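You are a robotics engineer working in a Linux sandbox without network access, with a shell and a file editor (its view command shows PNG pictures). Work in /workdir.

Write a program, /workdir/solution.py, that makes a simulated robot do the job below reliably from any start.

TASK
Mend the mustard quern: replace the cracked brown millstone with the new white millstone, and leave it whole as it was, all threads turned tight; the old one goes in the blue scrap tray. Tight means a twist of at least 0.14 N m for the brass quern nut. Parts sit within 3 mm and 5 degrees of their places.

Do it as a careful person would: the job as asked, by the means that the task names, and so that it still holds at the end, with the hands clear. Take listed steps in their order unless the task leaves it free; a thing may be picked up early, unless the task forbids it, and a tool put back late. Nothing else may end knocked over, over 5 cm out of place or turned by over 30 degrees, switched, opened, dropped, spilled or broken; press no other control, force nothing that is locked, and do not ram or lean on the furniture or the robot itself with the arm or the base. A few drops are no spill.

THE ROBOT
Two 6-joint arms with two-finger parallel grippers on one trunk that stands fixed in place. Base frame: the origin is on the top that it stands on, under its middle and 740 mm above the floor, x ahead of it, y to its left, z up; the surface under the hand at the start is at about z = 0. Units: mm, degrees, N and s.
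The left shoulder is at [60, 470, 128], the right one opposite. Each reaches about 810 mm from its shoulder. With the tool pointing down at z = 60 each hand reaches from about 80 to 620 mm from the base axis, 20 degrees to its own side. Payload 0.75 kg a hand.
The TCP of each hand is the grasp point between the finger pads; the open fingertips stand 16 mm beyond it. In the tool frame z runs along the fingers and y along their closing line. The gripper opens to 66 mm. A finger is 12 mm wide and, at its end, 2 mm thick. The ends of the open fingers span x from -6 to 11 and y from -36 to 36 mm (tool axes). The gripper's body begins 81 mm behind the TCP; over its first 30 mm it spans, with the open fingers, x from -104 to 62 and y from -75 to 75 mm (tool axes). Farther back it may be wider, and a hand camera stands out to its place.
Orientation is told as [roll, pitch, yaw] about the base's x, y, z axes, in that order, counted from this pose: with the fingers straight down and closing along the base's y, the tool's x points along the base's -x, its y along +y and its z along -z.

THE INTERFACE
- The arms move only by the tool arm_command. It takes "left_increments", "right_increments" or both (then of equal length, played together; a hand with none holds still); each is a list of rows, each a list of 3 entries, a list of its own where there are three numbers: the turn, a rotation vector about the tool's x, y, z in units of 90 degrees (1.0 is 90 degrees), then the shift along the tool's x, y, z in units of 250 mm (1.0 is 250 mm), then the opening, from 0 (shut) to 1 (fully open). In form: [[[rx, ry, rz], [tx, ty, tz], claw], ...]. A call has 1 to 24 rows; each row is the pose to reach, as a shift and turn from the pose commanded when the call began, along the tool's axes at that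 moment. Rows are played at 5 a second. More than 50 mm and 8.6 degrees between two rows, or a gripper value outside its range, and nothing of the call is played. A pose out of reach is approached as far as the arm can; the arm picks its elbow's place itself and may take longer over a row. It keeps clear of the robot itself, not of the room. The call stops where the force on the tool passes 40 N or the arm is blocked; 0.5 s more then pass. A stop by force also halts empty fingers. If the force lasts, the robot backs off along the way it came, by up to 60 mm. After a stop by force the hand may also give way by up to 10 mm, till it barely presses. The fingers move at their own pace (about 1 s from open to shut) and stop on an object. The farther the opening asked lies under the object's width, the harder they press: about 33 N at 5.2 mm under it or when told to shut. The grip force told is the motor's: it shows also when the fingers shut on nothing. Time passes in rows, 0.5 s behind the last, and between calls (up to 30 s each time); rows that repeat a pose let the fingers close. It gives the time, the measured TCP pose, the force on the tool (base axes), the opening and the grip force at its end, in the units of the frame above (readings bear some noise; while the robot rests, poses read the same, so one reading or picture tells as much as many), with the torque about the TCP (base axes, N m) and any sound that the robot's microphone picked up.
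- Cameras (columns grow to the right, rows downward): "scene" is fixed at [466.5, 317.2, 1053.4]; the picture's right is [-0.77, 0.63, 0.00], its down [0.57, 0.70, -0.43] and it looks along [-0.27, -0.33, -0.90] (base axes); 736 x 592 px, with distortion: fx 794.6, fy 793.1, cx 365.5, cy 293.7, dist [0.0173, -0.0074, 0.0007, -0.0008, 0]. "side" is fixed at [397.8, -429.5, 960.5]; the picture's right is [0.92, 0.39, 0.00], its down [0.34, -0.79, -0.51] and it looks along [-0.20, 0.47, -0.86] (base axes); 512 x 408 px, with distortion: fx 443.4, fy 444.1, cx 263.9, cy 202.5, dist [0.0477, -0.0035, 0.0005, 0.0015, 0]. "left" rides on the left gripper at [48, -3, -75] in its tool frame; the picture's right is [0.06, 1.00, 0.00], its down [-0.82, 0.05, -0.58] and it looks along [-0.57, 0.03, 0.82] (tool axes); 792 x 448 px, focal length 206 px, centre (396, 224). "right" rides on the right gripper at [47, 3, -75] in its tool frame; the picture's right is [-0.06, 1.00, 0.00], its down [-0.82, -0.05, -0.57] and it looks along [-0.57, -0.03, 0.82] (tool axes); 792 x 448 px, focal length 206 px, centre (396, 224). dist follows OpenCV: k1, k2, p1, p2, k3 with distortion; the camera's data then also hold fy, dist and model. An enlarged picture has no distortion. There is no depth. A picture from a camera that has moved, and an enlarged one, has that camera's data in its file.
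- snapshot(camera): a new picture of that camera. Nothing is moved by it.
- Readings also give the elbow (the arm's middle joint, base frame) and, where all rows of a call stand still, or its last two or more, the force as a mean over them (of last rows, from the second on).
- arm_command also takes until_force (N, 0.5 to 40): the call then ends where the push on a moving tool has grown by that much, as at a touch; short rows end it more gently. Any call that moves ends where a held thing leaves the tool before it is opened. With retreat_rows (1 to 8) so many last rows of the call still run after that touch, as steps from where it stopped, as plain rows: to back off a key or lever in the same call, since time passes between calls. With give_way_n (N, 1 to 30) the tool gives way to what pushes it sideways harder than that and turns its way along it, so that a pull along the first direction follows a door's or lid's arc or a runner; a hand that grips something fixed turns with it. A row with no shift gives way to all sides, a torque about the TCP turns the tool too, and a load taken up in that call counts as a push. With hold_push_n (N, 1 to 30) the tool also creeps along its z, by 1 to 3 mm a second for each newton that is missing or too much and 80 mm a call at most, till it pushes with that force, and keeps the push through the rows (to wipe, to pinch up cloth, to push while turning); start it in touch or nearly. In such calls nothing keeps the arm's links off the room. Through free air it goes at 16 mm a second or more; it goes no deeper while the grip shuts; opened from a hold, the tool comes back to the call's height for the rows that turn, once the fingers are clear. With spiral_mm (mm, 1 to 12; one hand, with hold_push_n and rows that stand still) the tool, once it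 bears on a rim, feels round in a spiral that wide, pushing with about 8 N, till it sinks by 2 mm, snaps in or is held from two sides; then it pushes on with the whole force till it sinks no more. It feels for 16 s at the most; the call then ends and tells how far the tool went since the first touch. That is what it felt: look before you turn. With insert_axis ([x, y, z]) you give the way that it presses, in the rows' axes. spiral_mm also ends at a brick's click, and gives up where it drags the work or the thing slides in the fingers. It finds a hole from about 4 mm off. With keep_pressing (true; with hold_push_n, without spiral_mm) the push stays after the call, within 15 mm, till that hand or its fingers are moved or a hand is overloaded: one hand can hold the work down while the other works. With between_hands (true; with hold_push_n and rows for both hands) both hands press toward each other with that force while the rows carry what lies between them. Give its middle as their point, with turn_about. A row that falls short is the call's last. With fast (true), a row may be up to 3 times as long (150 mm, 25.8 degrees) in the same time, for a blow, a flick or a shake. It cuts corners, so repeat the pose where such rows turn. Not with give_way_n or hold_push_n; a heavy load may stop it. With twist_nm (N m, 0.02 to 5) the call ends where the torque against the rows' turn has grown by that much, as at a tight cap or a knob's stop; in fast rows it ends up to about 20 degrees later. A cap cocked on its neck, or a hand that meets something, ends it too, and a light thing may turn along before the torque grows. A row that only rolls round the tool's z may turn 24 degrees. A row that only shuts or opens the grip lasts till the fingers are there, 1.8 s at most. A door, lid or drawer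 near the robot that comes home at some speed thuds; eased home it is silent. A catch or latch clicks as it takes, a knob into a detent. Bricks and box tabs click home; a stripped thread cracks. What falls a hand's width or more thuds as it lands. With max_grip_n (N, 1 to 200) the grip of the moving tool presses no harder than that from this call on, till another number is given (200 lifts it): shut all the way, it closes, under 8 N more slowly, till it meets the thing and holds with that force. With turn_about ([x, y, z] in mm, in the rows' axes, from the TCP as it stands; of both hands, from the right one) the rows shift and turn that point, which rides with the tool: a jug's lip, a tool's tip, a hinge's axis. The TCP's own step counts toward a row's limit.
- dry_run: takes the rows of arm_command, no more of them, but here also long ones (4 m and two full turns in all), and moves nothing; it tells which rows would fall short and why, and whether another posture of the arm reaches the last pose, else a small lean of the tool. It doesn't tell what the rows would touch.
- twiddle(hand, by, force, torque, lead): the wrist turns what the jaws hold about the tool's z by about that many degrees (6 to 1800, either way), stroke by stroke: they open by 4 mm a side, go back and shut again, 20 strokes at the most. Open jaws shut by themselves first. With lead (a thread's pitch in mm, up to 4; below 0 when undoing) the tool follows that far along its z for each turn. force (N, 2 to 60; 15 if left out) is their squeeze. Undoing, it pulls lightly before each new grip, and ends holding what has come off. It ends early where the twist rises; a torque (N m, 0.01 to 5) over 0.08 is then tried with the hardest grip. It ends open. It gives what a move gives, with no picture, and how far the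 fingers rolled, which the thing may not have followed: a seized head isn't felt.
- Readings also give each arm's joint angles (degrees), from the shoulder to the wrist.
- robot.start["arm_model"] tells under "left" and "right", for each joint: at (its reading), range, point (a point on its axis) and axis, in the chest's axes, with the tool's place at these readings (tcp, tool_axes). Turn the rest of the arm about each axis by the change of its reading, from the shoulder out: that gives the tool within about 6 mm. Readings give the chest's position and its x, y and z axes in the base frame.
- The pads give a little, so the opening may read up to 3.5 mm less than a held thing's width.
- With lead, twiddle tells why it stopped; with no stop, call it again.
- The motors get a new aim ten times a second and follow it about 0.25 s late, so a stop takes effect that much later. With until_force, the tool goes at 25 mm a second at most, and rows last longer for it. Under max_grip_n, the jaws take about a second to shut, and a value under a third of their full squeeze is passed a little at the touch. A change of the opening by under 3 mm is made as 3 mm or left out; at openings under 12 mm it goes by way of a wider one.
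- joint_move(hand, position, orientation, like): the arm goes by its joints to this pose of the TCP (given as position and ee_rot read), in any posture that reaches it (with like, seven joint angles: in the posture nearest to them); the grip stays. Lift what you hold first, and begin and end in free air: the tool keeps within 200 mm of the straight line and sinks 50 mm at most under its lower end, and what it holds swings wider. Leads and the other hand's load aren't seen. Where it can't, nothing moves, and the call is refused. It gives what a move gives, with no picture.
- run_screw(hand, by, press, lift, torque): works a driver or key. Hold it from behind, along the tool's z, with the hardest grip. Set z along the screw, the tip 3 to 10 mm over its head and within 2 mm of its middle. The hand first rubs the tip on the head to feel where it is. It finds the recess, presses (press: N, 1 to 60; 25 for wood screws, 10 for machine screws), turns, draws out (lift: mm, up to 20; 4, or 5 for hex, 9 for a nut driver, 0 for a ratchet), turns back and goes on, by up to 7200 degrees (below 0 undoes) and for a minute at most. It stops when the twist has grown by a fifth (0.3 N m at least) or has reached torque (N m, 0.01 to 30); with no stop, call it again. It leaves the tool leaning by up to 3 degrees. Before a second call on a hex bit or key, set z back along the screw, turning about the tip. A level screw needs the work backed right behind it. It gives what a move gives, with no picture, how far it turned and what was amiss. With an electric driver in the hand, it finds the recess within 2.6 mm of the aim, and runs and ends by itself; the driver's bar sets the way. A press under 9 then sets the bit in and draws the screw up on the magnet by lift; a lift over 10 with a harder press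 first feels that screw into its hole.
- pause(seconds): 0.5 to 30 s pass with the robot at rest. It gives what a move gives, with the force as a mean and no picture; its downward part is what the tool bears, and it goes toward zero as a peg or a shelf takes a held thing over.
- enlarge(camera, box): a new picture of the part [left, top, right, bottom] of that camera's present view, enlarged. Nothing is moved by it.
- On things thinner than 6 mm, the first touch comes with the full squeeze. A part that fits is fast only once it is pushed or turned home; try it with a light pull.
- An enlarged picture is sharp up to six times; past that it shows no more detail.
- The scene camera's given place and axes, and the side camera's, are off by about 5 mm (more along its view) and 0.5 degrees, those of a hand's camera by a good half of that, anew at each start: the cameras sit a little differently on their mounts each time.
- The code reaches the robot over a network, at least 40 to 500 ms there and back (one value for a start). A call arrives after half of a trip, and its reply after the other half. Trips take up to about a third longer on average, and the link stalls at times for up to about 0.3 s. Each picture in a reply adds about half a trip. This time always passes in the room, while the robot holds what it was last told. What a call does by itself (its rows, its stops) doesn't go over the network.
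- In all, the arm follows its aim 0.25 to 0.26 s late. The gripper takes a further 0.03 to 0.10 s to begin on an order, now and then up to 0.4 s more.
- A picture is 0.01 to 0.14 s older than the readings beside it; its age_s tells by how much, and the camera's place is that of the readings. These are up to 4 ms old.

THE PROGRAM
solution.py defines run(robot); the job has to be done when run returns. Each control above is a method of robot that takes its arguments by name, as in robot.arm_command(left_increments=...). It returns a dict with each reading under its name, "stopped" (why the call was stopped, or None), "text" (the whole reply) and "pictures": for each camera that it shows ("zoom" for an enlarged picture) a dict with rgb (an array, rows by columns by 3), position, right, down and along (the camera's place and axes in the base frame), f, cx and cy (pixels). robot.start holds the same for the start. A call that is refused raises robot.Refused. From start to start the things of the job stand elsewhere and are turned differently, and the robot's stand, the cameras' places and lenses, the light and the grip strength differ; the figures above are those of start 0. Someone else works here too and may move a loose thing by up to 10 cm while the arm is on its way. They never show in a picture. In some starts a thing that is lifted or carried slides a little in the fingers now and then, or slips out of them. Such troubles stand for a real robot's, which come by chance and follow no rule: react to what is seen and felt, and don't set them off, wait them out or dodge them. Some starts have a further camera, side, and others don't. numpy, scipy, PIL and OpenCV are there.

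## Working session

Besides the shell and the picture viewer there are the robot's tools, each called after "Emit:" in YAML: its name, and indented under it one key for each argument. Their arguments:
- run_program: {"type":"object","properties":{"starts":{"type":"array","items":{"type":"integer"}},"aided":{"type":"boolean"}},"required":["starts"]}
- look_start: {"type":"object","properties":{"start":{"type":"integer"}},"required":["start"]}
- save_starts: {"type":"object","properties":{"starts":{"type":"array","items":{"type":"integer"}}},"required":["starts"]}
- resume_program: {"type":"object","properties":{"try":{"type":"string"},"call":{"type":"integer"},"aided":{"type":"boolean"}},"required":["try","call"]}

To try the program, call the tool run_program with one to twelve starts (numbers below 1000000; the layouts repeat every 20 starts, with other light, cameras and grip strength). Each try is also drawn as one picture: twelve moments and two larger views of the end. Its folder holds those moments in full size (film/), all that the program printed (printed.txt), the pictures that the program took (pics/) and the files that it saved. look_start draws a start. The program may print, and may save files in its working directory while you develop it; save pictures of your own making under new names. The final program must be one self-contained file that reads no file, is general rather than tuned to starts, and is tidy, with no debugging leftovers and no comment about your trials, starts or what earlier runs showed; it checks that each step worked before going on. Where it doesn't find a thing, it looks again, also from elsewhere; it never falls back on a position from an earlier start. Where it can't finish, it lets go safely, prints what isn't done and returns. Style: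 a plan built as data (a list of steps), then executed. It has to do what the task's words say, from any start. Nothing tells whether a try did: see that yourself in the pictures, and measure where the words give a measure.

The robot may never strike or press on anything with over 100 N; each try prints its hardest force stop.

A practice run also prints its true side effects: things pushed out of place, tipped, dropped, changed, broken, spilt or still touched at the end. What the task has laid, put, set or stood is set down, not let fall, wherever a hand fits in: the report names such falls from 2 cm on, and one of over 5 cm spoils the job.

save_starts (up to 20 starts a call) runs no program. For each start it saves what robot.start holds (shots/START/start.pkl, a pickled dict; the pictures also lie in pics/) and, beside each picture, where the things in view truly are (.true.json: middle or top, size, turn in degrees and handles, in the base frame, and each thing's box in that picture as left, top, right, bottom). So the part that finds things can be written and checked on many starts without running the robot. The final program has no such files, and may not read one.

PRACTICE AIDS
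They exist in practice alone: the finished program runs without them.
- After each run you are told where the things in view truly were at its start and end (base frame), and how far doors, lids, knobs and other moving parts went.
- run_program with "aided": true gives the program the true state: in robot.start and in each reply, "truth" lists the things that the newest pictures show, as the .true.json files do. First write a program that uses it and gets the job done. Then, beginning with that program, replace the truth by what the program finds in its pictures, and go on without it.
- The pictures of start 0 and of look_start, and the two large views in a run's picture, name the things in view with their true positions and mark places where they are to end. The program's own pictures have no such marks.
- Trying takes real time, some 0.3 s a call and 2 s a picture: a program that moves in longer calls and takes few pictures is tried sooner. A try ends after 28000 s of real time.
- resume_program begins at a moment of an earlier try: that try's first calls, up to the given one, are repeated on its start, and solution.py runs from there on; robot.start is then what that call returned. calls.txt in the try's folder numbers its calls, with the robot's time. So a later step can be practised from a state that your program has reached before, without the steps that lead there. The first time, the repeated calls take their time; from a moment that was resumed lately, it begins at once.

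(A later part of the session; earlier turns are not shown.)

```bash
cd /workdir && cat dev/h_job.py
```

```text
# ---------------------------------------------------------------- the parts

SPINDLE, THREAD, PITCH, TWIST = 136.0, 133.5, 1.25, 0.25
REACH = np.array([-150.0, -480.0]), np.array([540.0, 480.0])
SLIDES = [pose(), pose(6 * Z), *(pose(10 * Z, turn(angle * Y)) @ pose(-10 * Z) for angle in (-9, 9))]


class Part:
    """A loose thing: what it looks like, how it is held, and where it is.

    least: the fit of its pattern from which it counts as found; stances: the frames in which it may rest on the table;
    seat: the height of its foot on the quern; entry: the height of its foot where it meets what guides it there;
    holds: tool poses in its own frame; openings: of the fingers to come, to hold, and as read while holding;
    period: the turn after which it looks the same; load: its weight, in millstones;
    falls: more stances, told by their outline alone; righting: gives the fingers' way that rights it when tipped.
    """

    def __init__(self, name, shape, pattern, least, stances=(pose(),), seat=0.0, entry=SPINDLE, holds=(),
                 openings=(0, 0, 0), period=0.0, load=0.0, falls=(), righting=None):
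        self.name, self.shape, self.pattern, self.least, self.stances = name, shape, pattern, least, stances
        self.seat, self.entry, self.holds, self.period, self.load = seat, entry, holds, period, load
        self.opening, self.squeeze, self.width = openings
        self.falls, self.righting = falls, righting
        self.hull = np.vstack([(0, 0, 0), *(circle(shape.radius, height, spacing=20)[0] for height in (0, shape.height))])
        self.frame, self.mounted, self.dropped = None, False, False

    @property
    def place(self):
        return self.frame[:3, 3]

    @property
    def yaw(self):
        return bearing(self.frame[:3, 0])

    @property
    def tipped(self):
        return tilt_of(self.frame) > 15

    @property
    def post(self):
        points = carry(self.frame, self.hull)
        middle = points[:, :2].mean(0)
        return (*middle, norm(points[:, :2] - middle, axis=1).max(), points[:, 2].max())

    def freedom(self, shift, rise, tilt, yaw):
        return [shift, shift, rise, tilt, tilt, yaw if self.period or tilt else 0]


def holds_from_above(height, yaws=range(0, 360, 15), offset=0.0, lean=0.0):
    """Tool poses round a part's axis, which passes the offset along the tool's x; a lean adds to the reach."""
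    return [pointing_down(Z * height, yaw) @ pose(axes=turn(-lean * Y)) @ pose(-offset * X) for yaw in yaws]


def wheel_righting(frame):
    """The fingers' way to right a wheel that has tipped onto its rim: they draw its raised side outward."""
    low = unit(frame[:3, 2] * [1, 1, 0])
    raised = bearing(-low @ frame[:3, :3])
    angle = max(raised + np.arange(-35, 36, 5),
                key=lambda angle: min(abs(wrap(angle, 120)), abs(wrap(angle)) - 15, 35) - 0.3 * abs(angle - raised))
    start = carry(frame, WHEEL.RIM * heading(angle) + WHEEL.LEVEL * Z) + 15 * low + 4 * Z
    end = [*(start - 33 * low)[:2], 54]
    return [pose(start), pose((start + end) / 2 - 2 * Z), pose(end)]


def nut_righting(frame):
    """The fingers' way to lay down a nut that stands on its rim: they push its top over."""
    middle, axis = carry(frame, 7 * Z) * [1, 1, 0], unit(frame[:3, 2] * [1, 1, 0])
    return [pose(middle + way * axis + 36 * Z) for way in (22, -14)]


def make_parts():
    """The nut, the wheel and the stones are gripped by their hubs, the cover from inside its neck."""
    stone = dict(seat=48, openings=(48, 0, 27), period=60, load=1,
                 holds=holds_from_above(44.5, offset=2.5) + holds_from_above(46.5, offset=-0.7, lean=25))
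    return {
        "nut": Part("brass nut", NUT, NUT_PATTERN, 0.5, seat=126, holds=holds_from_above(18.5), openings=(40, 0, 26),
                    load=0.1, falls=ON_RIM, righting=nut_righting),
        "wheel": Part("hand wheel", WHEEL, WHEEL_PATTERN, 0.35, [pose(), *TIPPED], seat=90,
                      holds=holds_from_above(35, (60, 180, 300), -2), openings=(44, 0, 27.5), period=360, load=0.3,
                      righting=wheel_righting),
        "cover": Part("cover", COVER, COVER_PATTERN, 0.55, seat=35, entry=74, holds=holds_from_above(72, offset=2.5),
                      openings=(15, 66, 24.5), load=0.35),
        "old stone": Part("cracked millstone", STONE, BROWN_PATTERN, 0.55, **stone),
        "new stone": Part("white millstone", STONE, WHITE_PATTERN, 0.55, **stone),
        "tray": Part("scrap tray", TRAY, TRAY_PATTERN, 0.45, [upright((0, 0, 0), yaw) for yaw in range(0, 180, 12)],
                     period=180),
    }


# ---------------------------------------------------------------- the workshop

class Workshop:
    """The robot, and what it knows about the table and the things on it."""

    HOVER, TURNING = 50.0, 36.0
    GENTLY = 2.2

    def __init__(self, robot):
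        self.robot, self.table, self.parts = robot, TableMap(), make_parts()
        self.arms = [Arm(robot, side, self.table) for side in ("left", "right")]
        self.room = Room(self.arms)
        self.scene = self.bare = self.quern = None
        self.yaws, self.resting, self.eases = {}, set(), {}

    # ---- what is where

    def holder(self, part):
        return next((arm for arm in self.arms if arm.part is part), None)

    def standing(self, but=None):
        return [part for part in self.parts.values() if part is not but and part.frame is not None and not self.holder(part)]

    def on_quern(self, height, yaw=0.0):
        return upright(self.quern[:3, 3] + height * Z, yaw)

    def height_of(self, frame):
        return frame[2, 3] - self.quern[2, 3]

    def off_axis(self, frame):
        return norm(frame[:2, 3] - self.quern[:2, 3])

    def seats_of(self, part):
        """The frames in which a part sits on the quern as it did."""
        return [self.on_quern(part.seat, self.yaws.get(part.shape, 0.0) + extra)
                for extra in np.arange(0, 360, 45 if part.shape is NUT else part.period or 360)]

    def posts(self, work=None):
        """The things on the table as posts, but for those at the place where a hand is to work.

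        Till the table has been seen, anything may stand anywhere.
        """
        if self.bare is None:
            return [(0, 0, 2000, Leaflet.HEIGHT)]
        posts = [part.post for part in self.standing()]
        if self.quern is not None:
            posts += [(*self.quern[:2, 3], radius, top) for radius, top in ((82, 35), (105, 28), (51, 48), (5, SPINDLE))]
        return [post for post in posts if work is None or norm(work[:2, 3] - post[:2]) > post[2]]

    def neighbours(self, part):
        """The shapes that may hide some of a part."""
        near = [(other.shape, other.frame) for other in self.standing(part) if norm(other.place - part.place) < 170]
        return near + [(BASE, self.quern)]

    # ---- looking

    def picture(self, camera="scene", box=None):
        """A picture of a fixed camera, or a part of it, with what the arms hide marked."""
        if box is None:
            view = View(self.robot.snapshot(camera=camera)["pictures"][camera])
        else:
            view = View(self.robot.enlarge(camera=camera, box=box)["pictures"]["zoom"])
        for arm in self.arms:
            joints, cube = arm.chain.solve(arm.angles)[1], block(*[(-36, 36)] * 3)
            for link in ((1, 2), (2, 4), (4, 5)):
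                view.hide((joints[link, None] + cube).reshape(-1, 3))
            for points in (HAND[HAND[:, 0] > -26], HAND[HAND[:, 0] < -26]):
                view.hide(carry(arm.tool, points))
            if arm.part:
                view.hide(carry(arm.held, arm.part.hull))
        keep_view(view)  # DEV
        return view

    def spot(self, part, view, span=None):
        """Look for a part by its colours, near its last place or everywhere. Returns its frame or None."""
        low, high = REACH if span is None else (part.place[:2] - span, part.place[:2] + span)
        frame, fit = find_pattern(view, part.pattern, [pose(part.seat * Z)] if part.mounted else part.stances, low, high)
        log('  spot', part.name, frame[:3, 3], tilt_of(frame), fit)  # DEV
        if fit < part.least:
            return None
        if part.shape is TRAY:
            return fit_outline(TRAY, frame, [view], part.freedom(6, 0, 0, 7), reach=8)[0]
        if part.frame is None or part.tipped or tilt_of(frame):
            return frame
        return upright(frame[:3, 3], part.yaw)

    def glance(self):
        """Follow the loose things in a new picture of the scene camera."""
        view = self.picture()
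        self.eases.clear()
        for part in self.standing():
            frame = None if part.mounted else self.spot(part, view, 130)
            if frame is not None and norm(frame[:3, 3] - part.place) > 8:
                part.frame = frame

    def lookouts(self):
        """Pictures of the whole table: from the fixed cameras with the arms aside, then from the hands."""
        self.withdraw()
        for camera in ("scene", "side"):
            if camera in self.robot.start["pictures"]:
                yield self.picture(camera)
        for x, y, yaw in ((290, 280, 0), (220, 130, 70), (90, 260, -60), (330, 400, 120), (60, 240, 110)):
            for arm in self.arms:
                with suppress(Trouble):
                    self.go(arm, pointing_down([x, arm.sign * y, 250], bearing([x - 60, arm.sign * (y - 470)]) + arm.sign * yaw))
                    yield arm.look()

    def search(self, part):
        """Find a part that is not where it was."""
        for view in self.lookouts():
            frame = self.spot(part, view)
            if frame is not None:
                part.frame = frame
                return
        raise Trouble(f"the {part.name} is nowhere to be seen")

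    def find_knob(self, arm, frame, views, known):
        """A wheel's frame turned to the spoke that bears the knob; while that is in doubt, the hand looks again."""
        sense = np.sign(arm.angles[5] or 1)
        for _ in range(3):
            signs = knob_signs(views, frame) + [0.6 * known, 0, 0]
            log('  knob', signs)  # DEV
            if np.diff(np.sort(signs))[-1] > 0.4:
                break
            with suppress(Trouble):
                self.go(arm, moved(arm.tool, vector=50 * sense * Z))
            views = views + [arm.look()]
        return frame @ upright((0, 0, 0), 120 * np.argmax(signs))

    def examine(self, arm, part):
        """Measure a standing part with the hand camera. Returns whether it was seen."""
        view = arm.look()
        spotted = None if part.mounted else self.spot(part, view, 130)
        frame = part.frame if spotted is None else spotted
        freedom = part.freedom(5, 5 if part.mounted or part.shape is STONE else 0.5, 6 if tilt_of(frame) > 15 else 0, 5)
        frame, share = measure(part.shape, frame, [view], freedom, self.neighbours(part), 6)
        log('  examine', part.name, frame[:3, 3], bearing(frame[:3, 0]), tilt_of(frame), share)  # DEV
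        if share < (0.75 if spotted is None and not part.mounted else 0.55):
            return False
        shift, vector = gap(part.frame, frame)
        part.frame = frame
        if part.shape is WHEEL:
            part.frame = self.find_knob(arm, frame, [view], not part.dropped and norm(shift) < 8 and norm(vector) < 20)
        part.dropped = False
        return True

    # ---- getting about

    def rest(self, arm):
        if arm.side not in self.resting:
            self.travel(arm, arm.home)
            self.resting.add(arm.side)

    def go(self, arm, goal):
        """Travel to a pose, with the other arm out of the way."""
        for other in self.arms:
            if other is not arm:
                self.rest(other)
        self.resting.discard(arm.side)
        self.travel(arm, goal)

    def travel(self, arm, goal):
        self.eases.clear()
        arrived = arm.follow(self.room.route(arm, goal, self.posts()))
        self.check_grip(arm)
        if not arrived:
            raise Trouble(f"the {arm.side} arm was stopped on its way")

    def rise_from(self, frame):
        """How far a part has to be lifted from a place before it is free."""
        return max(self.HOVER, SPINDLE + 15 - self.height_of(frame)) if self.off_axis(frame) < 10 else self.HOVER

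    def ease(self, arm, part, frame, hold):
        key = (arm.side, part.load, *np.round(frame @ hold, 2).ravel())
        if key not in self.eases:
            self.eases[key] = self.room.ease(arm, frame @ hold, self.rise_from(frame), part.load, self.posts(frame))
        return self.eases[key]

    def easiest(self, arms, part, frames, holds):
        """The easiest of some arms, frames of a part and holds on it, as (ease, arm, frame, hold); None if none will do."""
        found = [(self.ease(arm, part, frame, hold), arm, frame, hold) for arm, frame, hold in product(arms, frames, holds)]
        return max((entry for entry in found if entry[0] is not None), key=lambda entry: entry[0], default=None)

    # ---- picking up

    def check_grip(self, arm):
        part = arm.part
        if part and abs(arm.width - part.width) > 5:
            part.mounted, part.dropped = self.off_axis(arm.held) < 6, True
            place = self.on_quern(part.seat)[:3, 3] if part.mounted else arm.held[:3, 3] * [1, 1, 0]
            part.frame, arm.part = upright(place, bearing(arm.held[:3, 0])), None
            arm.grip(part.opening)
            raise Trouble(f"the {part.name} slipped out of the fingers")

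    def measure_in_hand(self, arm):
        """See how the part sits in the fingers, where it may have slid or swung. Returns whether it was seen."""
        self.check_grip(arm)
        part, views, best = arm.part, [arm.look()], 0.55
        if part.shape is NUT:
            f, s = measure(part.shape, arm.held, views, [3, 3, 4, 4, 4, 0], reach=5); log('  low res', (inverse(arm.tool) @ f)[:3, 3], tilt_of(f), s)  # DEV
            views.append(arm.close_up(views[0], carry(arm.held, part.hull)))
        for in_hand in [change @ arm.in_hand for change in SLIDES]:
            frame, share = measure(part.shape, arm.tool @ in_hand, views[-1:], [3, 3, 4, 4, 4, 4 if part.period else 0], reach=5)
            log('  in hand', part.name, (inverse(arm.tool) @ frame)[:3, 3], turn_of(frame @ inverse(upright((0, 0, 0), bearing(frame[:3, 0])))), share)  # DEV
            if share > best:
                arm.in_hand, best = inverse(arm.tool) @ frame, share
            if best > 0.78:
                break
        return best > 0.55

    def takers(self, part, goals):
        """The arms and holds with which a part can be put at one of the goals, as easiest() gives them."""
        holds = part.holds[::2] if len(part.holds) > 3 else part.holds
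        return [entry for entry in (self.easiest([arm], part, goals, [hold]) for arm, hold in product(self.arms, holds)) if entry]

    def choose_hold(self, part, goals):
        """The arm and hold for picking a part up, if possible such that it can go straight to a goal."""
< truncated lines 309-436 >
... * np.maximum(0, stretch - 440)
                + 8 * np.maximum(0, stretch - 530) + 2 * np.maximum(0, 240 - norm(spots, axis=1)))
        for index in np.argsort(np.where(room > 20, cost, np.inf))[:int((room > 20).sum())]:
            near = [entry for entry in takers if norm(spots[index] - entry[1].chain.shoulder) < entry[1].chain.reach + 60]
            if not near or norm(spots[index] - arm.chain.shoulder) > arm.chain.reach + 60:
                continue
            frames = [upright(spots[index], yaw) for yaw in range(0, 360, 30)]
            found = [(self.ease(arm, part, frame, hold), frame) for frame in frames]
            for ease, frame in sorted((entry for entry in found if entry[0] is not None), key=lambda entry: -entry[0]):
                if ease > 10 and any(self.ease(taker, part, frame, other) is not None for _, taker, _, other in near):
                    log('  spot chosen', frame[:3, 3], room[index], ease)  # DEV
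                    return frame
        raise Trouble(f"there is no free spot for the {part.name}")

    def lay_aside(self, arm, goals):
        """Put the held part on a free spot from which a hand can take it to one of the goals."""
        part = arm.part
        self.glance()
        takers = self.takers(part, goals) if goals else [(0, arm, None, inverse(arm.in_hand))]
        if not takers:
            raise Trouble(f"no hand can take the {part.name} to its place")
        frame = self.free_spot(arm, takers)
        try:
            if not self.set_down(arm, frame):
                raise Trouble(f"the spot for the {part.name} is taken")
        except Trouble:
            self.bare[1][norm(self.bare[0] - frame[:3, 3], axis=1) < 70] = 0
            raise
        if not self.examine(arm, part):
            self.search(part)

    def bring(self, part, goals):
        """Get a part into a hand that can take it to one of the goals. Returns the arm and that goal."""
        for _ in range(3):
            arm = self.holder(part) or self.pick(part, goals)
            entry = self.easiest([arm], part, goals, [inverse(arm.in_hand)])
            if entry:
                return arm, entry[2]
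            self.lay_aside(arm, goals)
        raise Trouble(f"no hand can take the {part.name} to its place")

    # ---- the spindle

    def aim(self, arm, yaw):
        """Hold a part just over its guide on the spindle. Returns the tool's pose for any height of the part."""
        def tool_at(height):
            return self.on_quern(height, yaw) @ inverse(arm.in_hand)

        self.go(arm, tool_at(SPINDLE + 16))
        self.measure_in_hand(arm)
        arm.move(tool_at(arm.part.entry + 10), step=12)
        arm.settle(tool_at(arm.part.entry + 4), 0.6, 6, step=3)
        self.check_grip(arm)
        tell(arm, 'over'); truth(self.robot)  # DEV
        return tool_at

    def lower(self, arm, tool_at, height, enough, step=GENTLY):
        """Lower the held part toward a height, rubbing it round where it catches. Returns whether it got low enough."""
        for radius in (0, 3, 5):
            if radius:
                arm.spiral(tool_at(self.height_of(arm.held) - 4), radius)
            arm.move(tool_at(height), step=step, learn=False)
            self.check_grip(arm)
            if self.height_of(arm.held) > enough:
                self.measure_in_hand(arm)
            tell(arm, 'lowered %.1f' % self.height_of(arm.held)); truth(self.robot)  # DEV
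            if self.height_of(arm.held) < enough:
                return True
        return False

    def swing(self, arm, height):
        """The widest range of yaws through which a hand can roll over the spindle."""
        place, posts = self.on_quern(height)[:3, 3], self.posts(self.quern)
        middle = bearing(place - arm.chain.shoulder)
        runs, run = [], []
        for yaw in middle + np.arange(-150, 151, 10):
            angles = arm.posture(pointing_down(place, yaw))
            run = run + [yaw] if angles is not None and self.room.clearance(arm, angles, posts) > 14 else []
            runs.append(run)
        run = max(runs, key=len)
        if len(run) < 7:
            return None
        spare = max(0, run[-1] - run[0] - 220) / 2
        return run[0] + spare, run[-1] - spare

    def turner(self):
        """The arm that turns the nut best, and its range of yaws."""
        found = [(self.swing(arm, SPINDLE + self.HOVER + 20), arm) for arm in self.arms]
        found = [(norm(self.quern[:3, 3] - arm.chain.shoulder), arm, *yaws) for yaws, arm in found if yaws]
        if not found:
            raise Trouble("no hand can turn the nut")
        return min(found, key=lambda entry: entry[0])[1:]

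    def nut_height(self, arm, nut):
        """Look at the nut from above and take its height from its size and place in the picture."""
        view = arm.look()
        frame, share = fit_outline(NUT, nut.frame, [view], [0.7, 0.7, 6, 0, 0, 0], reach=7)
        log('  nut seen', frame[:3, 3] - self.quern[:3, 3], nut.place[2] - self.quern[2, 3], share)  # DEV
        if share < 0.55:
            raise Trouble("the nut is not on the spindle")
        return self.height_of(frame)

    def come_over_nut(self, arm, nut, yaw):
        arm.claw = self.TURNING / arm.OPENING
        self.go(arm, pointing_down(nut.place + 45 * Z, yaw))
        self.nut_height(arm, nut)

    def stroke(self, arm, nut, start, end, **options):
        """Grip the nut and turn it from one yaw to another. Returns False where the twist stopped that."""
        arm.settle(pointing_down(nut.place + 20 * Z, start), 1.3, 2, step=8)
        before = arm.angles[5]
        through = arm.roll(end - start, 0, **options)
        if abs(arm.width - nut.width) > 4:
            arm.grip(self.TURNING)
            raise Trouble("the fingers missed the nut")
        height = self.height_of(nut.frame) + PITCH * (before - arm.angles[5]) / 360
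        nut.frame = self.on_quern(np.clip(height, nut.seat, THREAD))
        return through

    def comes_off(self, arm, slack=0.0):
        """Pull at the gripped nut till it rises or the pull is felt; if the thread holds it, ease off again."""
        home, height = arm.sent, arm.tool[2, 3]
        for pull in (8, 13):
            arm.play([moved(home, (pull + slack) * Z)] * 2)
            tell(arm, 'pulled %.1f' % (arm.tool[2, 3] - height)); truth(self.robot, only='nut wheel')  # DEV
            if arm.tool[2, 3] > height + 4:
                return True
            if arm.force[2] < -10:
                break
        arm.play([moved(home, slack * Z)])
        return False

    def nip_up(self, arm, friction):
        """Turn the gripped nut on in small steps till the twist is reached. Returns the highest twist felt."""
        felt = []
        while len(felt) < 18 and max(felt, default=0) < TWIST:
            arm.play([arm.sent @ pose(axes=turn(2 * Z))] * 5)
            felt.append(arm.torque[2] - friction)
        log('  nip', friction, np.array(felt)); truth(self.robot, only='nut wheel')  # DEV
        return max(felt)

    # ---- the steps of the plan

    def look_over(self):
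        """Map the table and find the quern, the new stone, the tray and the leaflet."""
        self.withdraw()
        self.scene = scene = self.picture()
        width, height = (int(size) // 2 for size in scene.size)
        for left in (0, width):
            for top in (0, height):
                self.table.add(self.picture(box=[left, top, left + width, top + height]))
        found = [find_leaflet(scene, *zone) for zone in (([-350, -400], [-80, 400]), ([330, -400], [750, 400]))]
        self.room.leaflets = [frame for frame, fit in found if fit >= np.clip(max(fit for _, fit in found), 0.35, 0.6)]
        bare, points, _ = plan_view(scene, colour_maps(scene)["table"], 0, *REACH, 4.0)
        room = 4 * cv2.distanceTransform(np.pad(bare > 0.5, 1).astype(np.uint8), cv2.DIST_L2, 5)[1:-1, 1:-1]
        self.bare = points[::5, ::5].reshape(-1, 3), room[::5, ::5].ravel()
        self.parts["wheel"].mounted = True
        for part in (self.parts[name] for name in ("wheel", "new stone", "tray")):
            part.frame = self.spot(part, scene)
            if part.frame is None:
                self.search(part)
        self.quern = upright(self.parts["wheel"].place * [1, 1, 0])
        for part in (self.parts[name] for name in ("nut", "wheel", "cover", "old stone")):
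            part.frame, part.mounted = self.on_quern(part.seat), True

    def measure_quern(self):
        """Calibrate the working arm and measure the spindle's place and the wheel's turn from several sides."""
        arm, first, last = self.turner()
        nut, wheel = self.parts["nut"], self.parts["wheel"]
        inward = unit((arm.chain.shoulder - self.quern[:3, 3]) * [1, 1, 0])
        views = []
        for back, height, yaw in ((130, 240, (first + last) / 2), (0, 215, last), (0, 190, (first + last) / 2), (0, 185, first)):
            self.go(arm, pointing_down(self.quern[:3, 3] + back * inward + height * Z, yaw))
            views.append(arm.look())
        if arm.calibration.sightings < 3:
            raise Trouble("the hand camera cannot make out the table")
        top, share = fit_outline(NUT, nut.frame, views[1:], [5, 5, 1, 0, 0, 0], reach=7)
        frame = moved(top, (wheel.seat - nut.seat) * Z)
        frame = self.find_knob(arm, frame @ upright((0, 0, 0), spoke_turn(views, frame)), [self.scene, *views], False)
        frame, other = fit_outline(WHEEL, frame, views[1:], [1, 1, 2, 0, 0, 3], [(NUT, top)])
        log('  quern', top[:3, 3], share, frame[:3, 3], bearing(frame[:3, 0]), other, first, last)  # DEV
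        if min(share, other) < 0.55:
            raise Trouble("the quern does not look as it should")
        self.quern = upright([*top[:2, 3], (top[2, 3] - nut.seat + frame[2, 3] - wheel.seat) / 2])
        self.yaws[WHEEL] = bearing(frame[:3, 0])
        for part in self.standing():
            if part.mounted:
                part.frame = self.seats_of(part)[0]

    def undo(self, nut):
        """Unscrew the nut stroke by stroke, till a light pull lifts it."""
        if not nut.mounted or nut.dropped:
            return
        arm, first, last = self.turner()
        self.come_over_nut(arm, nut, first)
        for _ in range(int(3600 / (last - first))):
            self.stroke(arm, nut, first, last)
            in_hand = inverse(arm.tool) @ nut.frame
            if self.comes_off(arm):
                nut.frame = arm.tool @ in_hand
                return self.lift(arm, nut)
            arm.roll(first - last, self.TURNING)
        raise Trouble("the nut does not come off")

    def take_off(self, part):
        """Take a part off the quern and lay it on the table."""
        arm = self.holder(part)
        if arm or part.mounted or part.dropped:
            self.lay_aside(arm or self.pick(part, self.seats_of(part)), self.seats_of(part))

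    def scrap(self, stone):
        """Take the old stone off and set it in the tray."""
        tray = self.parts["tray"]

        def places():
            return [upright([*tray.place[:2], TRAY.FLOOR], yaw) for yaw in range(0, 360, 30)]

        if STONE not in self.yaws:
            self.approach(stone, places())
            self.yaws[STONE] = stone.yaw
        for _ in range(4):
            self.bring(stone, places())
            self.glance()
            arm, goal = self.bring(stone, places())
            if self.set_down(arm, goal, "blue"):
                break
            self.search(tray)
        else:
            raise Trouble("the stone does not go into the tray")
        if not self.examine(arm, stone) or norm(stone.place - goal[:3, 3]) > 15:
            raise Trouble("the stone does not lie in the tray")

    def mount(self, part):
        """Slide a part down the spindle onto its seat."""
        arm, seat = self.bring(part, self.seats_of(part))
        tool_at = self.aim(arm, bearing(seat[:3, 0]))
        if not (self.lower(arm, tool_at, part.entry - 8, part.entry - 3)
                and self.lower(arm, tool_at, part.seat + 7, part.seat + 13, 3.5)
                and self.lower(arm, tool_at, part.seat - 3, part.seat + 3)):
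            raise Trouble(f"the {part.name} did not go on")
        self.let_go(arm, seat[2, 3], True)
        seen = self.examine(arm, part)
        shift, vector = gap(seat, part.frame)
        if not seen or norm(shift[:2]) > 2.8 or shift[2] > 3.5 or part.shape is WHEEL and norm(vector) > 4:
            raise Trouble(f"the {part.name} does not sit as it should")

    def start_nut(self, nut):
        """Press the nut on the spindle's tip and turn it till the thread holds it."""
        arm, _ = self.bring(nut, self.seats_of(nut))
        yaws = self.swing(arm, SPINDLE + 35)
        if yaws is None:
            raise Trouble("the hand has no room to turn the nut")
        first, last = yaws
        tool_at = self.aim(arm, last - bearing(-arm.in_hand[0, :3]))
        self.lower(arm, tool_at, THREAD - 4, THREAD + 1.6)
        arm.roll(first - last, 0, 15, twist_nm=0.2)
        self.check_grip(arm)
        if self.comes_off(arm, 3):
            raise Trouble("the thread did not take the nut")
        arm.grip(self.TURNING)
        nut.frame = self.on_quern(THREAD - PITCH * (last - first) / 360)
        arm.part, nut.mounted = None, True

    def tighten(self, nut):
        """Run the nut down and turn it tight."""
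        arm, first, last = self.turner()
        self.come_over_nut(arm, nut, last)
        wound, running = arm.angles[5], []
        for _ in range(int(3600 / (last - first))):
            through = self.stroke(arm, nut, last, first, pace=12, twist_nm=0.12)
            tell(arm, 'stroke'); truth(self.robot, only='nut wheel')  # DEV
            if through:
                running.append(arm.torque[2])
            elif self.nip_up(arm, np.clip(np.median(running or [0.05]), 0, 0.12)) > 0.8 * TWIST:
                break
            arm.roll(arm.angles[5] - wound, self.TURNING)
        else:
            raise Trouble("the nut does not get tight")
        arm.grip(self.TURNING)
        arm.move(moved(arm.tool, 30 * Z), step=14)
        if self.nut_height(arm, nut) > nut.seat + 3.5:
            raise Trouble("the nut is tight, but not down on the wheel")

    def withdraw(self):
        for arm in self.arms:
            self.rest(arm)

    def give_up(self):
        """Put down what is held, on a free spot or else where it is, and take the hands away."""
        for arm in self.arms:
            for _ in range(2):
                with suppress(Exception):
                    if arm.part:
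                        self.lay_aside(arm, [])
            with suppress(Exception):
                if arm.part:
                    arm.move(moved(arm.tool, -arm.held[2, 3] * Z), step=self.GENTLY, learn=False, until_force=20)
                    self.let_go(arm, arm.held[2, 3])
            with suppress(Exception):
                self.rest(arm)
```

```bash
cd /workdir && sed -n 300,445p dev/h_job.py; cat dev/z_plan.py
```

```text
        return best > 0.55

    def takers(self, part, goals):
        """The arms and holds with which a part can be put at one of the goals, as easiest() gives them."""
        holds = part.holds[::2] if len(part.holds) > 3 else part.holds
        return [entry for entry in (self.easiest([arm], part, goals, [hold]) for arm, hold in product(self.arms, holds)) if entry]

    def choose_hold(self, part, goals):
        """The arm and hold for picking a part up, if possible such that it can go straight to a goal."""
        both = [(self.ease(arm, part, part.frame, hold), there, arm, hold) for there, arm, _, hold in self.takers(part, goals)]
        found = [(here + there, arm, hold) for here, there, arm, hold in both if here is not None]
        if found:
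            return max(found, key=lambda entry: entry[0] + 15 * (entry[1].side not in self.resting))[1:]
        entry = self.easiest(self.arms, part, [part.frame], part.holds)
        if entry is None:
            raise Trouble(f"no hand can get at the {part.name}")
        return entry[1], entry[3]

    def set_upright(self, part):
        """Right a part that has tipped over, with a stroke of the shut fingers."""
        planned = part.righting(part.frame)[0]
        entry = self.easiest(self.arms, part, [planned], holds_from_above(0, offset=4))
        if entry is None:
            raise Trouble(f"no hand can get at the tipped {part.name}")
        _, arm, _, hold = entry
        arm.claw = part.opening / arm.OPENING
        self.go(arm, moved(planned, 55 * Z) @ hold)
        if not self.examine(arm, part):
            return self.search(part)
        if not part.tipped or norm(gap(planned, part.righting(part.frame)[0])[0]) > 50:
            return
        places, yaw = [frame[:3, 3] for frame in part.righting(part.frame)], bearing(-arm.tool[:3, 0])
        tools = [pointing_down(place, yaw) @ pose(-4 * X) for place in places]
        arm.grip(0)
        arm.settle(moved(tools[0], 28 * Z), 1.5)
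        for tool in (*tools, moved(tools[-1], 50 * Z)):
            arm.move(tool, step=3.5, learn=False)
            tell(arm, 'righting'); truth(self.robot, only='wheel nut')  # DEV
        part.frame = upright(part.place * [1, 1, 0], part.yaw)

    def approach(self, part, goals):
        """Bring an open hand over a part, following it if it has been moved. Returns the arm and the hold."""
        if part.dropped and not part.mounted:
            self.search(part)
        for _ in range(8):
            if part.tipped:
                self.set_upright(part)
                continue
            arm, hold = self.choose_hold(part, goals)
            arm.claw = part.opening / arm.OPENING
            self.go(arm, moved(part.frame @ hold, self.HOVER * Z))
            if self.examine(arm, part):
                hold = min(part.holds, key=lambda hold: norm(gap(arm.tool, part.frame @ hold)[1]))
                shift, vector = gap(arm.tool, moved(part.frame @ hold, self.HOVER * Z))
                if norm(shift) < 25 and norm(vector) < 12 and arm.calibration.sightings > 2:
                    return arm, hold
            elif part.dropped or not part.mounted:
                part.mounted = False
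                self.search(part)
        raise Trouble(f"the hand did not get to the {part.name}")

    def reach_for(self, arm, part, hold):
        """Lower the open fingers round a part, and see that it is still there."""
        for height, tolerance, step in ((20, 1.5, 16), (0, 1.0, 6)):
            before = part.frame
            if not arm.settle(moved(part.frame @ hold, height * Z), tolerance, 2, step=step):
                raise Trouble(f"the hand met something at the {part.name}")
            frame, share = fit_outline(part.shape, before, [arm.look(height > 0)], part.freedom(2, 0.5, 0, 3),
                                       self.neighbours(part))
            log('  reach', part.name, frame[:3, 3], share)  # DEV
            if share < 0.55 or norm(gap(before, frame)[0]) > 3.5:
                raise Trouble(f"the {part.name} has been moved")
            part.frame = frame

    def lift(self, arm, part):
        """Lift the part that the fingers have shut on till it is free."""
        arm.part, arm.in_hand = part, inverse(arm.tool) @ part.frame
        rise, part.mounted = self.rise_from(part.frame) if part.mounted else 30, False
        lifted = arm.move(moved(arm.tool, rise * Z), step=14)
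        self.check_grip(arm)
        if not lifted or not self.measure_in_hand(arm):
            raise Trouble(f"the {part.name} did not come up as it should")

    def pick(self, part, goals):
        arm, hold = self.approach(part, goals)
        self.reach_for(arm, part, hold)
        arm.grip(part.squeeze)
        tell(arm, 'gripped'); truth(self.robot)  # DEV
        if abs(arm.width - part.width) > 4:
            arm.grip(part.opening)
            raise Trouble(f"the fingers missed the {part.name}")
        self.lift(arm, part)
        return arm

    # ---- putting down

    def let_go(self, arm, level, mounted=False):
        part, frame = arm.part, arm.held
        tell(arm, 'letting go'); truth(self.robot)  # DEV
        arm.grip(part.opening)
        part.frame = upright([*frame[:2, 3], level], bearing(frame[:3, 0]))
        arm.part, part.mounted = None, mounted
        arm.move(moved(arm.tool, self.HOVER * Z), step=14)

    def surface_is(self, arm, colour, goal):
        """Whether what the hand camera sees round the held part's goal has the colour that it should."""
        view = arm.look(locate=False)
        view.hide(carry(arm.held, arm.part.hull * [1.05, 1.05, 1]))
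        share = share_of(view, colour, goal[:3, 3], arm.part.shape.radius + 12)
        log('  surface', colour, share)  # DEV
        return share > 0.8

    def set_down(self, arm, goal, colour="table"):
        """Put the held part on a level surface. Returns False, still holding it, if that is not free."""
        level = goal[2, 3]
        self.go(arm, moved(goal, 48 * Z) @ inverse(arm.in_hand))
        self.measure_in_hand(arm)
        if not self.surface_is(arm, colour, goal):
            return False
        lowest = carry(goal @ inverse(arm.in_hand), FINGERTIPS)[:, 2].min()
        goal = moved(goal, max(0, level + 1.5 - lowest) * Z)
        for height, step in ((12, 8), (-2.5, self.GENTLY)):
            arm.move(moved(goal, height * Z) @ inverse(arm.in_hand), step=step, learn=height > 0)
            self.check_grip(arm)
        if arm.held[2, 3] > goal[2, 3] + 9 or colour == "blue" and not self.surface_is(arm, colour, goal):
            return False
        self.let_go(arm, level)
        return True

    def free_spot(self, arm, takers):
        """A frame on the bare table for the held part, with room round it and well within the reach of a taker."""
        part, hold = arm.part, inverse(arm.in_hand)
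        spots, bare = (values[self.bare[1] > part.shape.radius + 10] for values in self.bare)
        room = self.room.distance(arm, spots + 5 * Z, self.posts()) - part.shape.radius
        stretch = np.min([norm((spots - taker.chain.shoulder)[:, :2], axis=1) for _, taker, _, _ in takers], axis=0)
        cost = (norm((spots - arm.tool[:3, 3])[:, :2], axis=1) + 2.5 * np.maximum(0, 70 - room)
                + 1.5 * np.maximum(0, 40 + part.shape.radius - bare) + 2 * np.maximum(0, stretch - 440)
                + 8 * np.maximum(0, stretch - 530) + 2 * np.maximum(0, 240 - norm(spots, axis=1)))
        for index in np.argsort(np.where(room > 20, cost, np.inf))[:int((room > 20).sum())]:
            near = [entry for entry in takers if norm(spots[index] - entry[1].chain.shoulder) < entry[1].chain.reach + 60]
            if not near or norm(spots[index] - arm.chain.shoulder) > arm.chain.reach + 60:
                continue
            frames = [upright(spots[index], yaw) for yaw in range(0, 360, 30)]
            found = [(self.ease(arm, part, frame, hold), frame) for frame in frames]
            for ease, frame in sorted((entry for entry in found if entry[0] is not None), key=lambda entry: -entry[0]):
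                if ease > 10 and any(self.ease(taker, part, frame, other) is not None for _, taker, _, other in near):


# ---------------------------------------------------------------- the plan

ATTEMPTS = 5


def make_plan():
    """The job as a list of (what is done, the Workshop's method, the part it is done to)."""
    return [
        ("look over the table", Workshop.look_over, None),
        ("measure the quern", Workshop.measure_quern, None),
        ("unscrew the nut", Workshop.undo, "nut"),
        ("lay the nut aside", Workshop.take_off, "nut"),
        ("take the hand wheel off", Workshop.take_off, "wheel"),
        ("take the cover off", Workshop.take_off, "cover"),
        ("put the cracked millstone in the scrap tray", Workshop.scrap, "old stone"),
        ("put the white millstone on", Workshop.mount, "new stone"),
        ("put the cover back", Workshop.mount, "cover"),
        ("put the hand wheel back", Workshop.mount, "wheel"),
        ("start the nut on its thread", Workshop.start_nut, "nut"),
        ("turn the nut tight", Workshop.tighten, "nut"),
        ("take the hands away", Workshop.withdraw, None),
    ]


def carry_out(shop, title, action, name):
    """Do one step, trying again where it goes wrong. Returns whether it was done."""
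    log('#####', title)  # DEV
    for _ in range(ATTEMPTS):
        try:
            action(shop, *([shop.parts[name]] if name else []))
            return True
        except Exception as trouble:
            log('!!! TROUBLE', trouble, '' if isinstance(trouble, Trouble) else __import__('traceback').format_exc()); truth(shop.robot, True)  # DEV
            save_state((shop, shop.number), shop.robot, f'c{shop.robot.n}')  # DEV
            print(f"{title}: {trouble}")
    return False


def run(robot):
    robot = Counted(robot); state = resumed(robot)  # DEV
    shop, plan = Workshop(robot), make_plan()  # FINAL
    shop, plan = state[0] if state else Workshop(robot), make_plan()  # DEV
    for number, step in enumerate(plan):
        if state and number < state[1]: continue  # DEV
        shop.number = number  # DEV
        if not carry_out(shop, *step):
            shop.give_up()
            print("Not done:", "; ".join(title for title, _, _ in plan[number:]))
            return
        truth(robot); save_state((shop, number + 1), robot, number + 1)  # DEV
    print("The quern is mended.")
```

```bash
cd /workdir && cat dev/f_find.py dev/g_room.py
```

```text
# ---------------------------------------------------------------- finding things by colour

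def above(values, limit, softness=0.08):
    return np.clip((values - limit) / (2 * softness) + 0.5, 0, 1)


def colour_maps(view):
    """How much each pixel looks like each colour, judged against the table's own."""
    if not hasattr(view, "maps"):
        colour, rgb = table_colour(view), blur(view.rgb, 0.7)
        warm, cool = np.moveaxis(tint(rgb) - tint(colour), -1, 0)
        light = np.log((rgb[..., 1] + 6) / (colour[1] + 6))
        grey = above(warm, 0.09, 0.04) * above(-warm, -0.42) * above(cool, 0.02, 0.04) * above(-cool, -0.4)
        yellow = above(warm, 0.14) * above(-cool, 0.28)
        view.maps = {
            "table": table_mask(view, colour),
            "red": above(warm, 0.72, 0.12) * above(cool, -0.32),
            "yellow": yellow,
            "brass": np.maximum(yellow, above(warm, 0.1, 0.04) * above(light, 0.25, 0.1)),
            "brown": above(warm, 0.3) * above(-warm, -0.75) * above(cool, -0.36) * above(-cool, -0.08),
            "wood": above(warm, 0.14, 0.04) * above(-warm, -0.68) * above(cool, -0.44) * above(-cool, -0.12),
            "white": grey * above(light, 0.12, 0.12),
            "black": grey * above(-light, 0.45, 0.15),
            "blue": above(cool - warm, 0.45, 0.12) * above(cool, 0.3),
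        }
        view.maps = {name: np.asarray(values, np.float32) for name, values in view.maps.items()}
    return view.maps


def plan_view(view, image, height, low, high, cell):
    """An image of the view resampled on a level grid; also the grid's points and what of it is seen."""
    x, y = np.meshgrid(np.arange(low[0], high[0], cell), np.arange(low[1], high[1], cell), indexing="ij")
    points = np.stack([x, y, np.full_like(x, height)], -1).astype(float)
    pixels = view.project(points)
    seen = (sample(view.clear, pixels) > 0.99).astype(np.float32)
    return sample(image, pixels) * seen, points, seen


def share_of(view, colour, place, radius):
    """How much of what is seen of a level disc has a colour; 1 if hardly any of it is seen."""
    values, points, seen = plan_view(view, colour_maps(view)[colour], place[2], place - radius, place + radius, 2.0)
    within = norm(points - place, axis=-1) < radius
    return (values[within].sum() + 20) / (seen[within].sum() + 20)


def level_grid(low, high, cell):
    """Points on the table between two corners."""
    return np.mgrid[low[0]:high[0]:cell, low[1]:high[1]:cell, 0:1].reshape(3, -1).T


def ring(inner, outer, height, oblong=None):
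    """Points spread over a level ring or, given by how much it is longer along x, over an oblong band."""
    steps = np.arange(48)
    out = np.stack([heading(137.5 * step) for step in steps])
    radii = inner + (outer - inner) * (steps[:, None] * 0.414 % 1)
    if oblong is not None:
        return out / np.abs(out).max(1, keepdims=True) * (radii + oblong * X) + height * Z
    return out * radii + height * Z


def find_pattern(view, pattern, stances, low, high):
    """The frame between two corners at which a pattern of colours fits best, and its fit (up to 1).

    pattern: (colour, points on the thing, weight); stances: the frames in which the thing may rest at x = y = 0.
    """
    maps = colour_maps(view)

    def fit(places, stance, count):
        total = 0.0
        for colour, points, weight in pattern:
            pixels = view.project(places[:, None] + carry(stance, points[:count]))
            seen = sample(view.clear, pixels)
            enough = count * (0.6 if weight > 0 else 0.3)
            total += weight * (sample(maps[colour], pixels) * seen).sum(1) / np.maximum(seen.sum(1), enough)
        return total

    coarse, fine, found = level_grid(low, high, 5.0), level_grid((-3, -3), (3.1, 3.1), 1.5), []
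    for stance in stances:
        places = (coarse[np.argsort(fit(coarse, stance, 16))[-40:], None] + fine).reshape(-1, 3)
        scores = fit(places, stance, 48)
        peak = (scores > scores.max() - 0.02) & (norm(places - places[scores.argmax()], axis=1) < 12)
        found.append((moved(stance, places[peak].mean(0)), float(scores.max())))
    return max(found, key=lambda entry: entry[1])


def find_leaflet(view, low, high):
    """The likeliest frame of a leaflet that stands between two corners and faces the robot, and its fit."""
    maps = colour_maps(view)
    table = blur(maps["table"], 2)
    paper = blur(cv2.dilate(maps["white"] * (1 - maps["table"]), disc(2)), 2)
    face = Leaflet.on_front(*(values.ravel() for values in np.meshgrid(np.linspace(-0.9, 0.9, 5), [0.1, 0.4, 0.8])))
    across = np.concatenate([np.linspace(-0.9, 0.9, 12), np.repeat([-1, 1], 6)])
    up = np.concatenate([np.zeros(12), np.tile(np.linspace(0.08, 0.8, 6), 2)])
    within = Leaflet.on_front(across * 0.96, np.maximum(up, 0.04))
    beyond = Leaflet.on_front(across * 1.05, up) + np.outer(up == 0, 11 * X)

    def fit(places, yaw):
        def at(image, points):
            return sample(image, view.project(places[:, None] + points @ turn(Z * yaw).T))
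        return (at(paper, within) * at(table, beyond)).mean(1) + (0.2 * at(paper, face) - at(table, face)).mean(1)

    def best_of(places, yaws):
        found = []
        for yaw in yaws:
            chosen = places[unit(places) @ heading(yaw) < -0.5]
            if len(chosen):
                scores = fit(chosen, yaw)
                found.append((scores.max(), chosen[scores.argmax()], yaw))
        return max(found, key=lambda entry: entry[0])

    _, place, yaw = best_of(level_grid(low, high, 14.0), np.arange(0, 360, 5))
    score, place, yaw = best_of(level_grid(place - 24, place + 24, 4.0), yaw + np.arange(-6, 7, 1.5))
    log('leaflet', place, yaw, score)  # DEV
    return upright(place, yaw), score


def colour_round(views, frame, colour, offsets, usual):
    """For each degree that some points are turned about a frame's axis: how much more than usual they show a colour."""
    points = carry(frame, np.stack([offsets @ turn(Z * angle).T for angle in range(360)]))
    total = 0.0
    for view in views:
        pixels = view.project(points)
        total += ((sample(colour_maps(view)[colour], pixels) - usual) * sample(view.clear, pixels)).mean(1)
    return total


def spoke_turn(views, frame):
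    """By how much a wheel's spokes are turned from those of a frame."""
    red = colour_round(views, frame, "red", np.arange(22.0, 44.0, 2)[:, None] * X + WHEEL.LEVEL * Z, 0.2)
    return wrap(np.argmax(sum(np.roll(red, shift) for shift in range(-3, 4)).reshape(3, 120).sum(0)), 120)


def knob_signs(views, frame):
    """For each spoke of a wheel, how much speaks for the wooden knob standing at its end, or against it."""
    return colour_round(views, frame, "wood", WHEEL.RIM * X + np.arange(40.0, 62.0, 3)[:, None] * Z, 0.9)[::120]


def hole_turn(views, frame):
    """By how much a stone's six feed holes are turned from those of a frame."""
    angles, dark = np.arange(0.0, 360.0, 2.0), 0.0
    for view in views:
        pixels = view.project(carry(frame, [21 * heading(angle) + 26 * Z for angle in angles]))
        light = sample(blur(view.rgb[..., 1], 1.0), pixels)
        dark += (np.median(light) - light) * sample(view.clear, pixels)
    return float(np.degrees(np.angle(dark @ np.exp(6j * np.radians(angles)))) / 6)


def measure(shape, frame, views, freedom, others=(), reach=4.0):
    """Like fit_outline, but a wheel or a stone may be turned about its axis by any angle."""
    frame, share = fit_outline(shape, frame, views, freedom, others, reach)
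    if shape in (WHEEL, STONE):
        frame = frame @ upright((0, 0, 0), (spoke_turn if shape is WHEEL else hole_turn)(views, frame))
        frame, share = fit_outline(shape, frame, views, np.minimum(freedom, 2), others, 1.0)
    return frame, share


WHEEL_PATTERN = [("red", ring(48, 53, 30), 0.8), ("red", ring(7, 12, 36), 0.2),
                 ("red", ring(59, 64, 30), -0.6), ("red", ring(36, 42, 30), -0.4)]
NUT_PATTERN = [("brass", ring(6, 12, 14), 0.7), ("table", ring(24, 32, 4), 0.3),
               ("brass", ring(19, 30, 14), -0.6), ("brass", ring(0, 2, 14), -0.2)]
COVER_PATTERN = [("yellow", ring(38, 51, 45), 0.6), ("yellow", ring(20, 34, 70), 0.4), ("yellow", ring(60, 68, 30), -0.7)]
WHITE_PATTERN = [("white", ring(30, 47, 26), 0.85), ("black", ring(0, 11, 40), 0.15), ("white", ring(56, 68, 26), -0.9)]
BROWN_PATTERN = [("brown", ring(30, 47, 26), 0.85), ("black", ring(0, 11, 40), 0.15), ("brown", ring(54, 62, 26), -0.3)]
TRAY_PATTERN = [("blue", ring(0, 50, 15, Tray.OBLONG), 0.4), ("blue", ring(54, 68, 30, Tray.OBLONG), 0.6),
                ("blue", ring(74, 86, 24, Tray.OBLONG), -0.9)]
TIPPED = [pose(8 * Z, turn(35 * heading(angle))) for angle in range(0, 360, 15)]
ON_RIM = [pose(13.5 * Z, turn(90 * heading(angle))) @ pose(-7 * Z) for angle in range(0, 180, 12)]


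# ---------------------------------------------------------------- keeping clear

def block(x, y, z):
    """Points that fill a box."""
    return np.stack(np.meshgrid(*(np.linspace(a, b, int((b - a) / 22) + 2) for a, b in (x, y, z))), -1).reshape(-1, 3)


FINGERTIPS = block((-2, 9), (-15, 15), (15, 16))
HAND = np.vstack([block((-6, 11), (-25, 25), (0, 16)), block((-12, 20), (-42, 42), (-30, -12)),
                  block((-20, 30), (-68, 68), (-66, -46)), block((-25, 32), (-75, 75), (-111, -81)),
                  block((30, 64), (-14, 14), (-111, -64)), block((-122, 0), (-32, 32), (-160, -81))])


class Room:
    """What the hands have to keep clear of. A post is an upright cylinder: x, y, radius, top."""

    MARGIN, FOREARM = 18.0, 45.0
    SWERVES = [(0, 0, 0), (0, 0, 40), (60, 0, 0), (0, 60, 0), (0, -60, 0), (-60, 0, 0), (120, 0, 30), (0, 120, 30),
               (0, -120, 30)]

    def __init__(self, arms):
        self.leaflets = []
        self.robot_posts = [(0, 0, 34, 2000), (0, 0, 62, 70)]
        for arm in arms:
            self.robot_posts += [(*arm.chain.shoulder[:2], 105, 110), (*arm.chain.shoulder[:2], 70, 260)]

    def distance(self, arm, points, posts):
        """How far each point lies from the nearest post or leaflet."""
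        posts = np.vstack([self.robot_posts + np.array([*arm.calibration.state[12:14], 0, 0]), *posts])
        out = norm(points[:, None, :2] - posts[:, :2], axis=-1) - posts[:, 2]
        up = points[:, None, 2] - posts[:, 3]
        distances = np.where((out > 0) & (up > 0), np.hypot(out, up), np.maximum(out, up)).min(1)
        for frame in self.leaflets:
            distances = np.minimum(distances, Leaflet.distance(carry(inverse(frame), points)) - 10)
        return distances

    def clearance(self, arm, angles, posts, travelling=False):
        """The least room round the hand and forearm; when travelling also round its load and over the table."""
        points = HAND
        if travelling and arm.part:
            points = np.vstack([HAND, carry(arm.in_hand, arm.part.hull)])
        points = carry(arm.calibration.tool(angles, arm.load), points)
        joints = arm.chain.solve(angles)[1] + arm.calibration.state[12:15]
        forearm = np.linspace(joints[2], joints[4], 8)
        room = min(self.distance(arm, points, posts).min(), self.distance(arm, forearm, posts).min() - self.FOREARM)
        return min(room, points[:, 2].min()) if travelling else room

    def ease(self, arm, goal, rise, load, posts):
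        """How well a hand can work at a pose and rise from it with a load; None if it cannot."""
        worst, strain = 45.0, 0.0
        for frame in (moved(goal, rise * Z), goal):
            angles = arm.posture(frame)
            burden = np.inf if angles is None else arm.chain.burden(angles, load)
            if burden > 1 or abs(angles[5]) > 160:
                return None
            worst = min(worst, self.clearance(arm, angles, posts))
            strain = max(strain, 0.1 * abs(angles[5]) + 0.7 * max(0, 48 - angles[2]) + 0.5 * max(0, 30 - angles[4])
                         + 200 * max(0, burden - 0.88))
        return worst - strain - 0.5 * (180 - tilt_of(goal)) if worst > 6 else None

    def across(self, arm, start, end, posts, need, swerve=(0, 0, 0)):
        """The line of joint readings between two postures, bowed by a swerve; None if it lacks the room needed."""
        shares = np.linspace(0, 1, 25)[:, None]
        bulge = np.linalg.lstsq(arm.chain.jacobian((start + end) / 2)[1], [*swerve, 0, 0, 0], rcond=1e-3)[0]
        line = start + shares * (end - start) + 4 * shares * (1 - shares) * bulge
        free = all((not any(swerve) or arm.chain.allows(line[k]) and arm.chain.burden(line[k], arm.load) < 1)
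                   and self.clearance(arm, line[k], posts, True) >= need
                   for k in sorted(range(1, 24), key=lambda k: k % 4))
        return list(line) if free else None

    def detour(self, arm, start, end, posts, need):
        """Three lines that lead from one posture to another by way of scattered ones; None if there are none."""
        chance = np.random.default_rng(0)
        changes = chance.normal(size=(300, 6)) * [16, 16, 20, 0, 0, 45]
        changes[:, 4] = -changes[:, 1] - changes[:, 2]
        stops = [angles for angles in start + chance.random((300, 1)) * (end - start) + changes
                 if arm.chain.allows(angles) and arm.chain.burden(angles, arm.load) < 0.95
                 and self.clearance(arm, angles, posts, True) > need + 8]
        outs = [line for line in (self.across(arm, start, angles, posts, need) for angles in stops) if line]
        backs = [line for line in (self.across(arm, angles, end, posts, need) for angles in stops) if line]
        ways = sorted(product(outs, backs), key=lambda way: norm(np.diff([start, way[0][-1], way[1][0], end], axis=0), axis=1).sum())
        for out, back in ways[:300]:
            line = self.across(arm, out[-1], back[0], posts, need)
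            if line:
                return [out, line, back]
        return None

    def route(self, arm, goal, posts):
        """Lines of joint readings that lead to the goal: up, across or by a detour, and down."""
        last = arm.posture(goal)
        if last is None:
            raise Trouble(f"the {arm.side} arm cannot reach {np.round(goal[:3, 3])}")
        up, down = columns = [arm.straight(frame, moved(frame, 210 * Z), angles)[0]
                              for frame, angles in ((arm.tool, arm.angles), (goal, last))]
        rooms = [[self.clearance(arm, angles, posts, True) for angles in column] for column in columns]
        need = min(self.MARGIN, max(rooms[0]) - 3, max(rooms[1]) - 3)
        levels = [[i for i, room in enumerate(column) if room >= need] for column in rooms]
        choices = sorted((i + j + 0.03 * abs(i - j) + 0.1 * norm(swerve), i, j, swerve)
                         for i in levels[0] for j in levels[1] for swerve in self.SWERVES)
        for _, i, j, swerve in choices[:400]:
            line = self.across(arm, up[i], down[j], posts, need - 3, swerve)
            if line:
                log('  route', i, j, swerve, need)  # DEV
                return [up[:i + 1], line, down[j::-1]]
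        i, j = (column[:4][-1] for column in levels)
        for room in (need - 3, need - 10):
            lines = self.detour(arm, up[i], down[j], posts, room)
            if lines:
                log('  route DETOUR', room)  # DEV
                return [up[:i + 1], *lines, down[j::-1]]
        raise Trouble(f"the {arm.side} arm has no free way to {np.round(goal[:3, 3])}")
```

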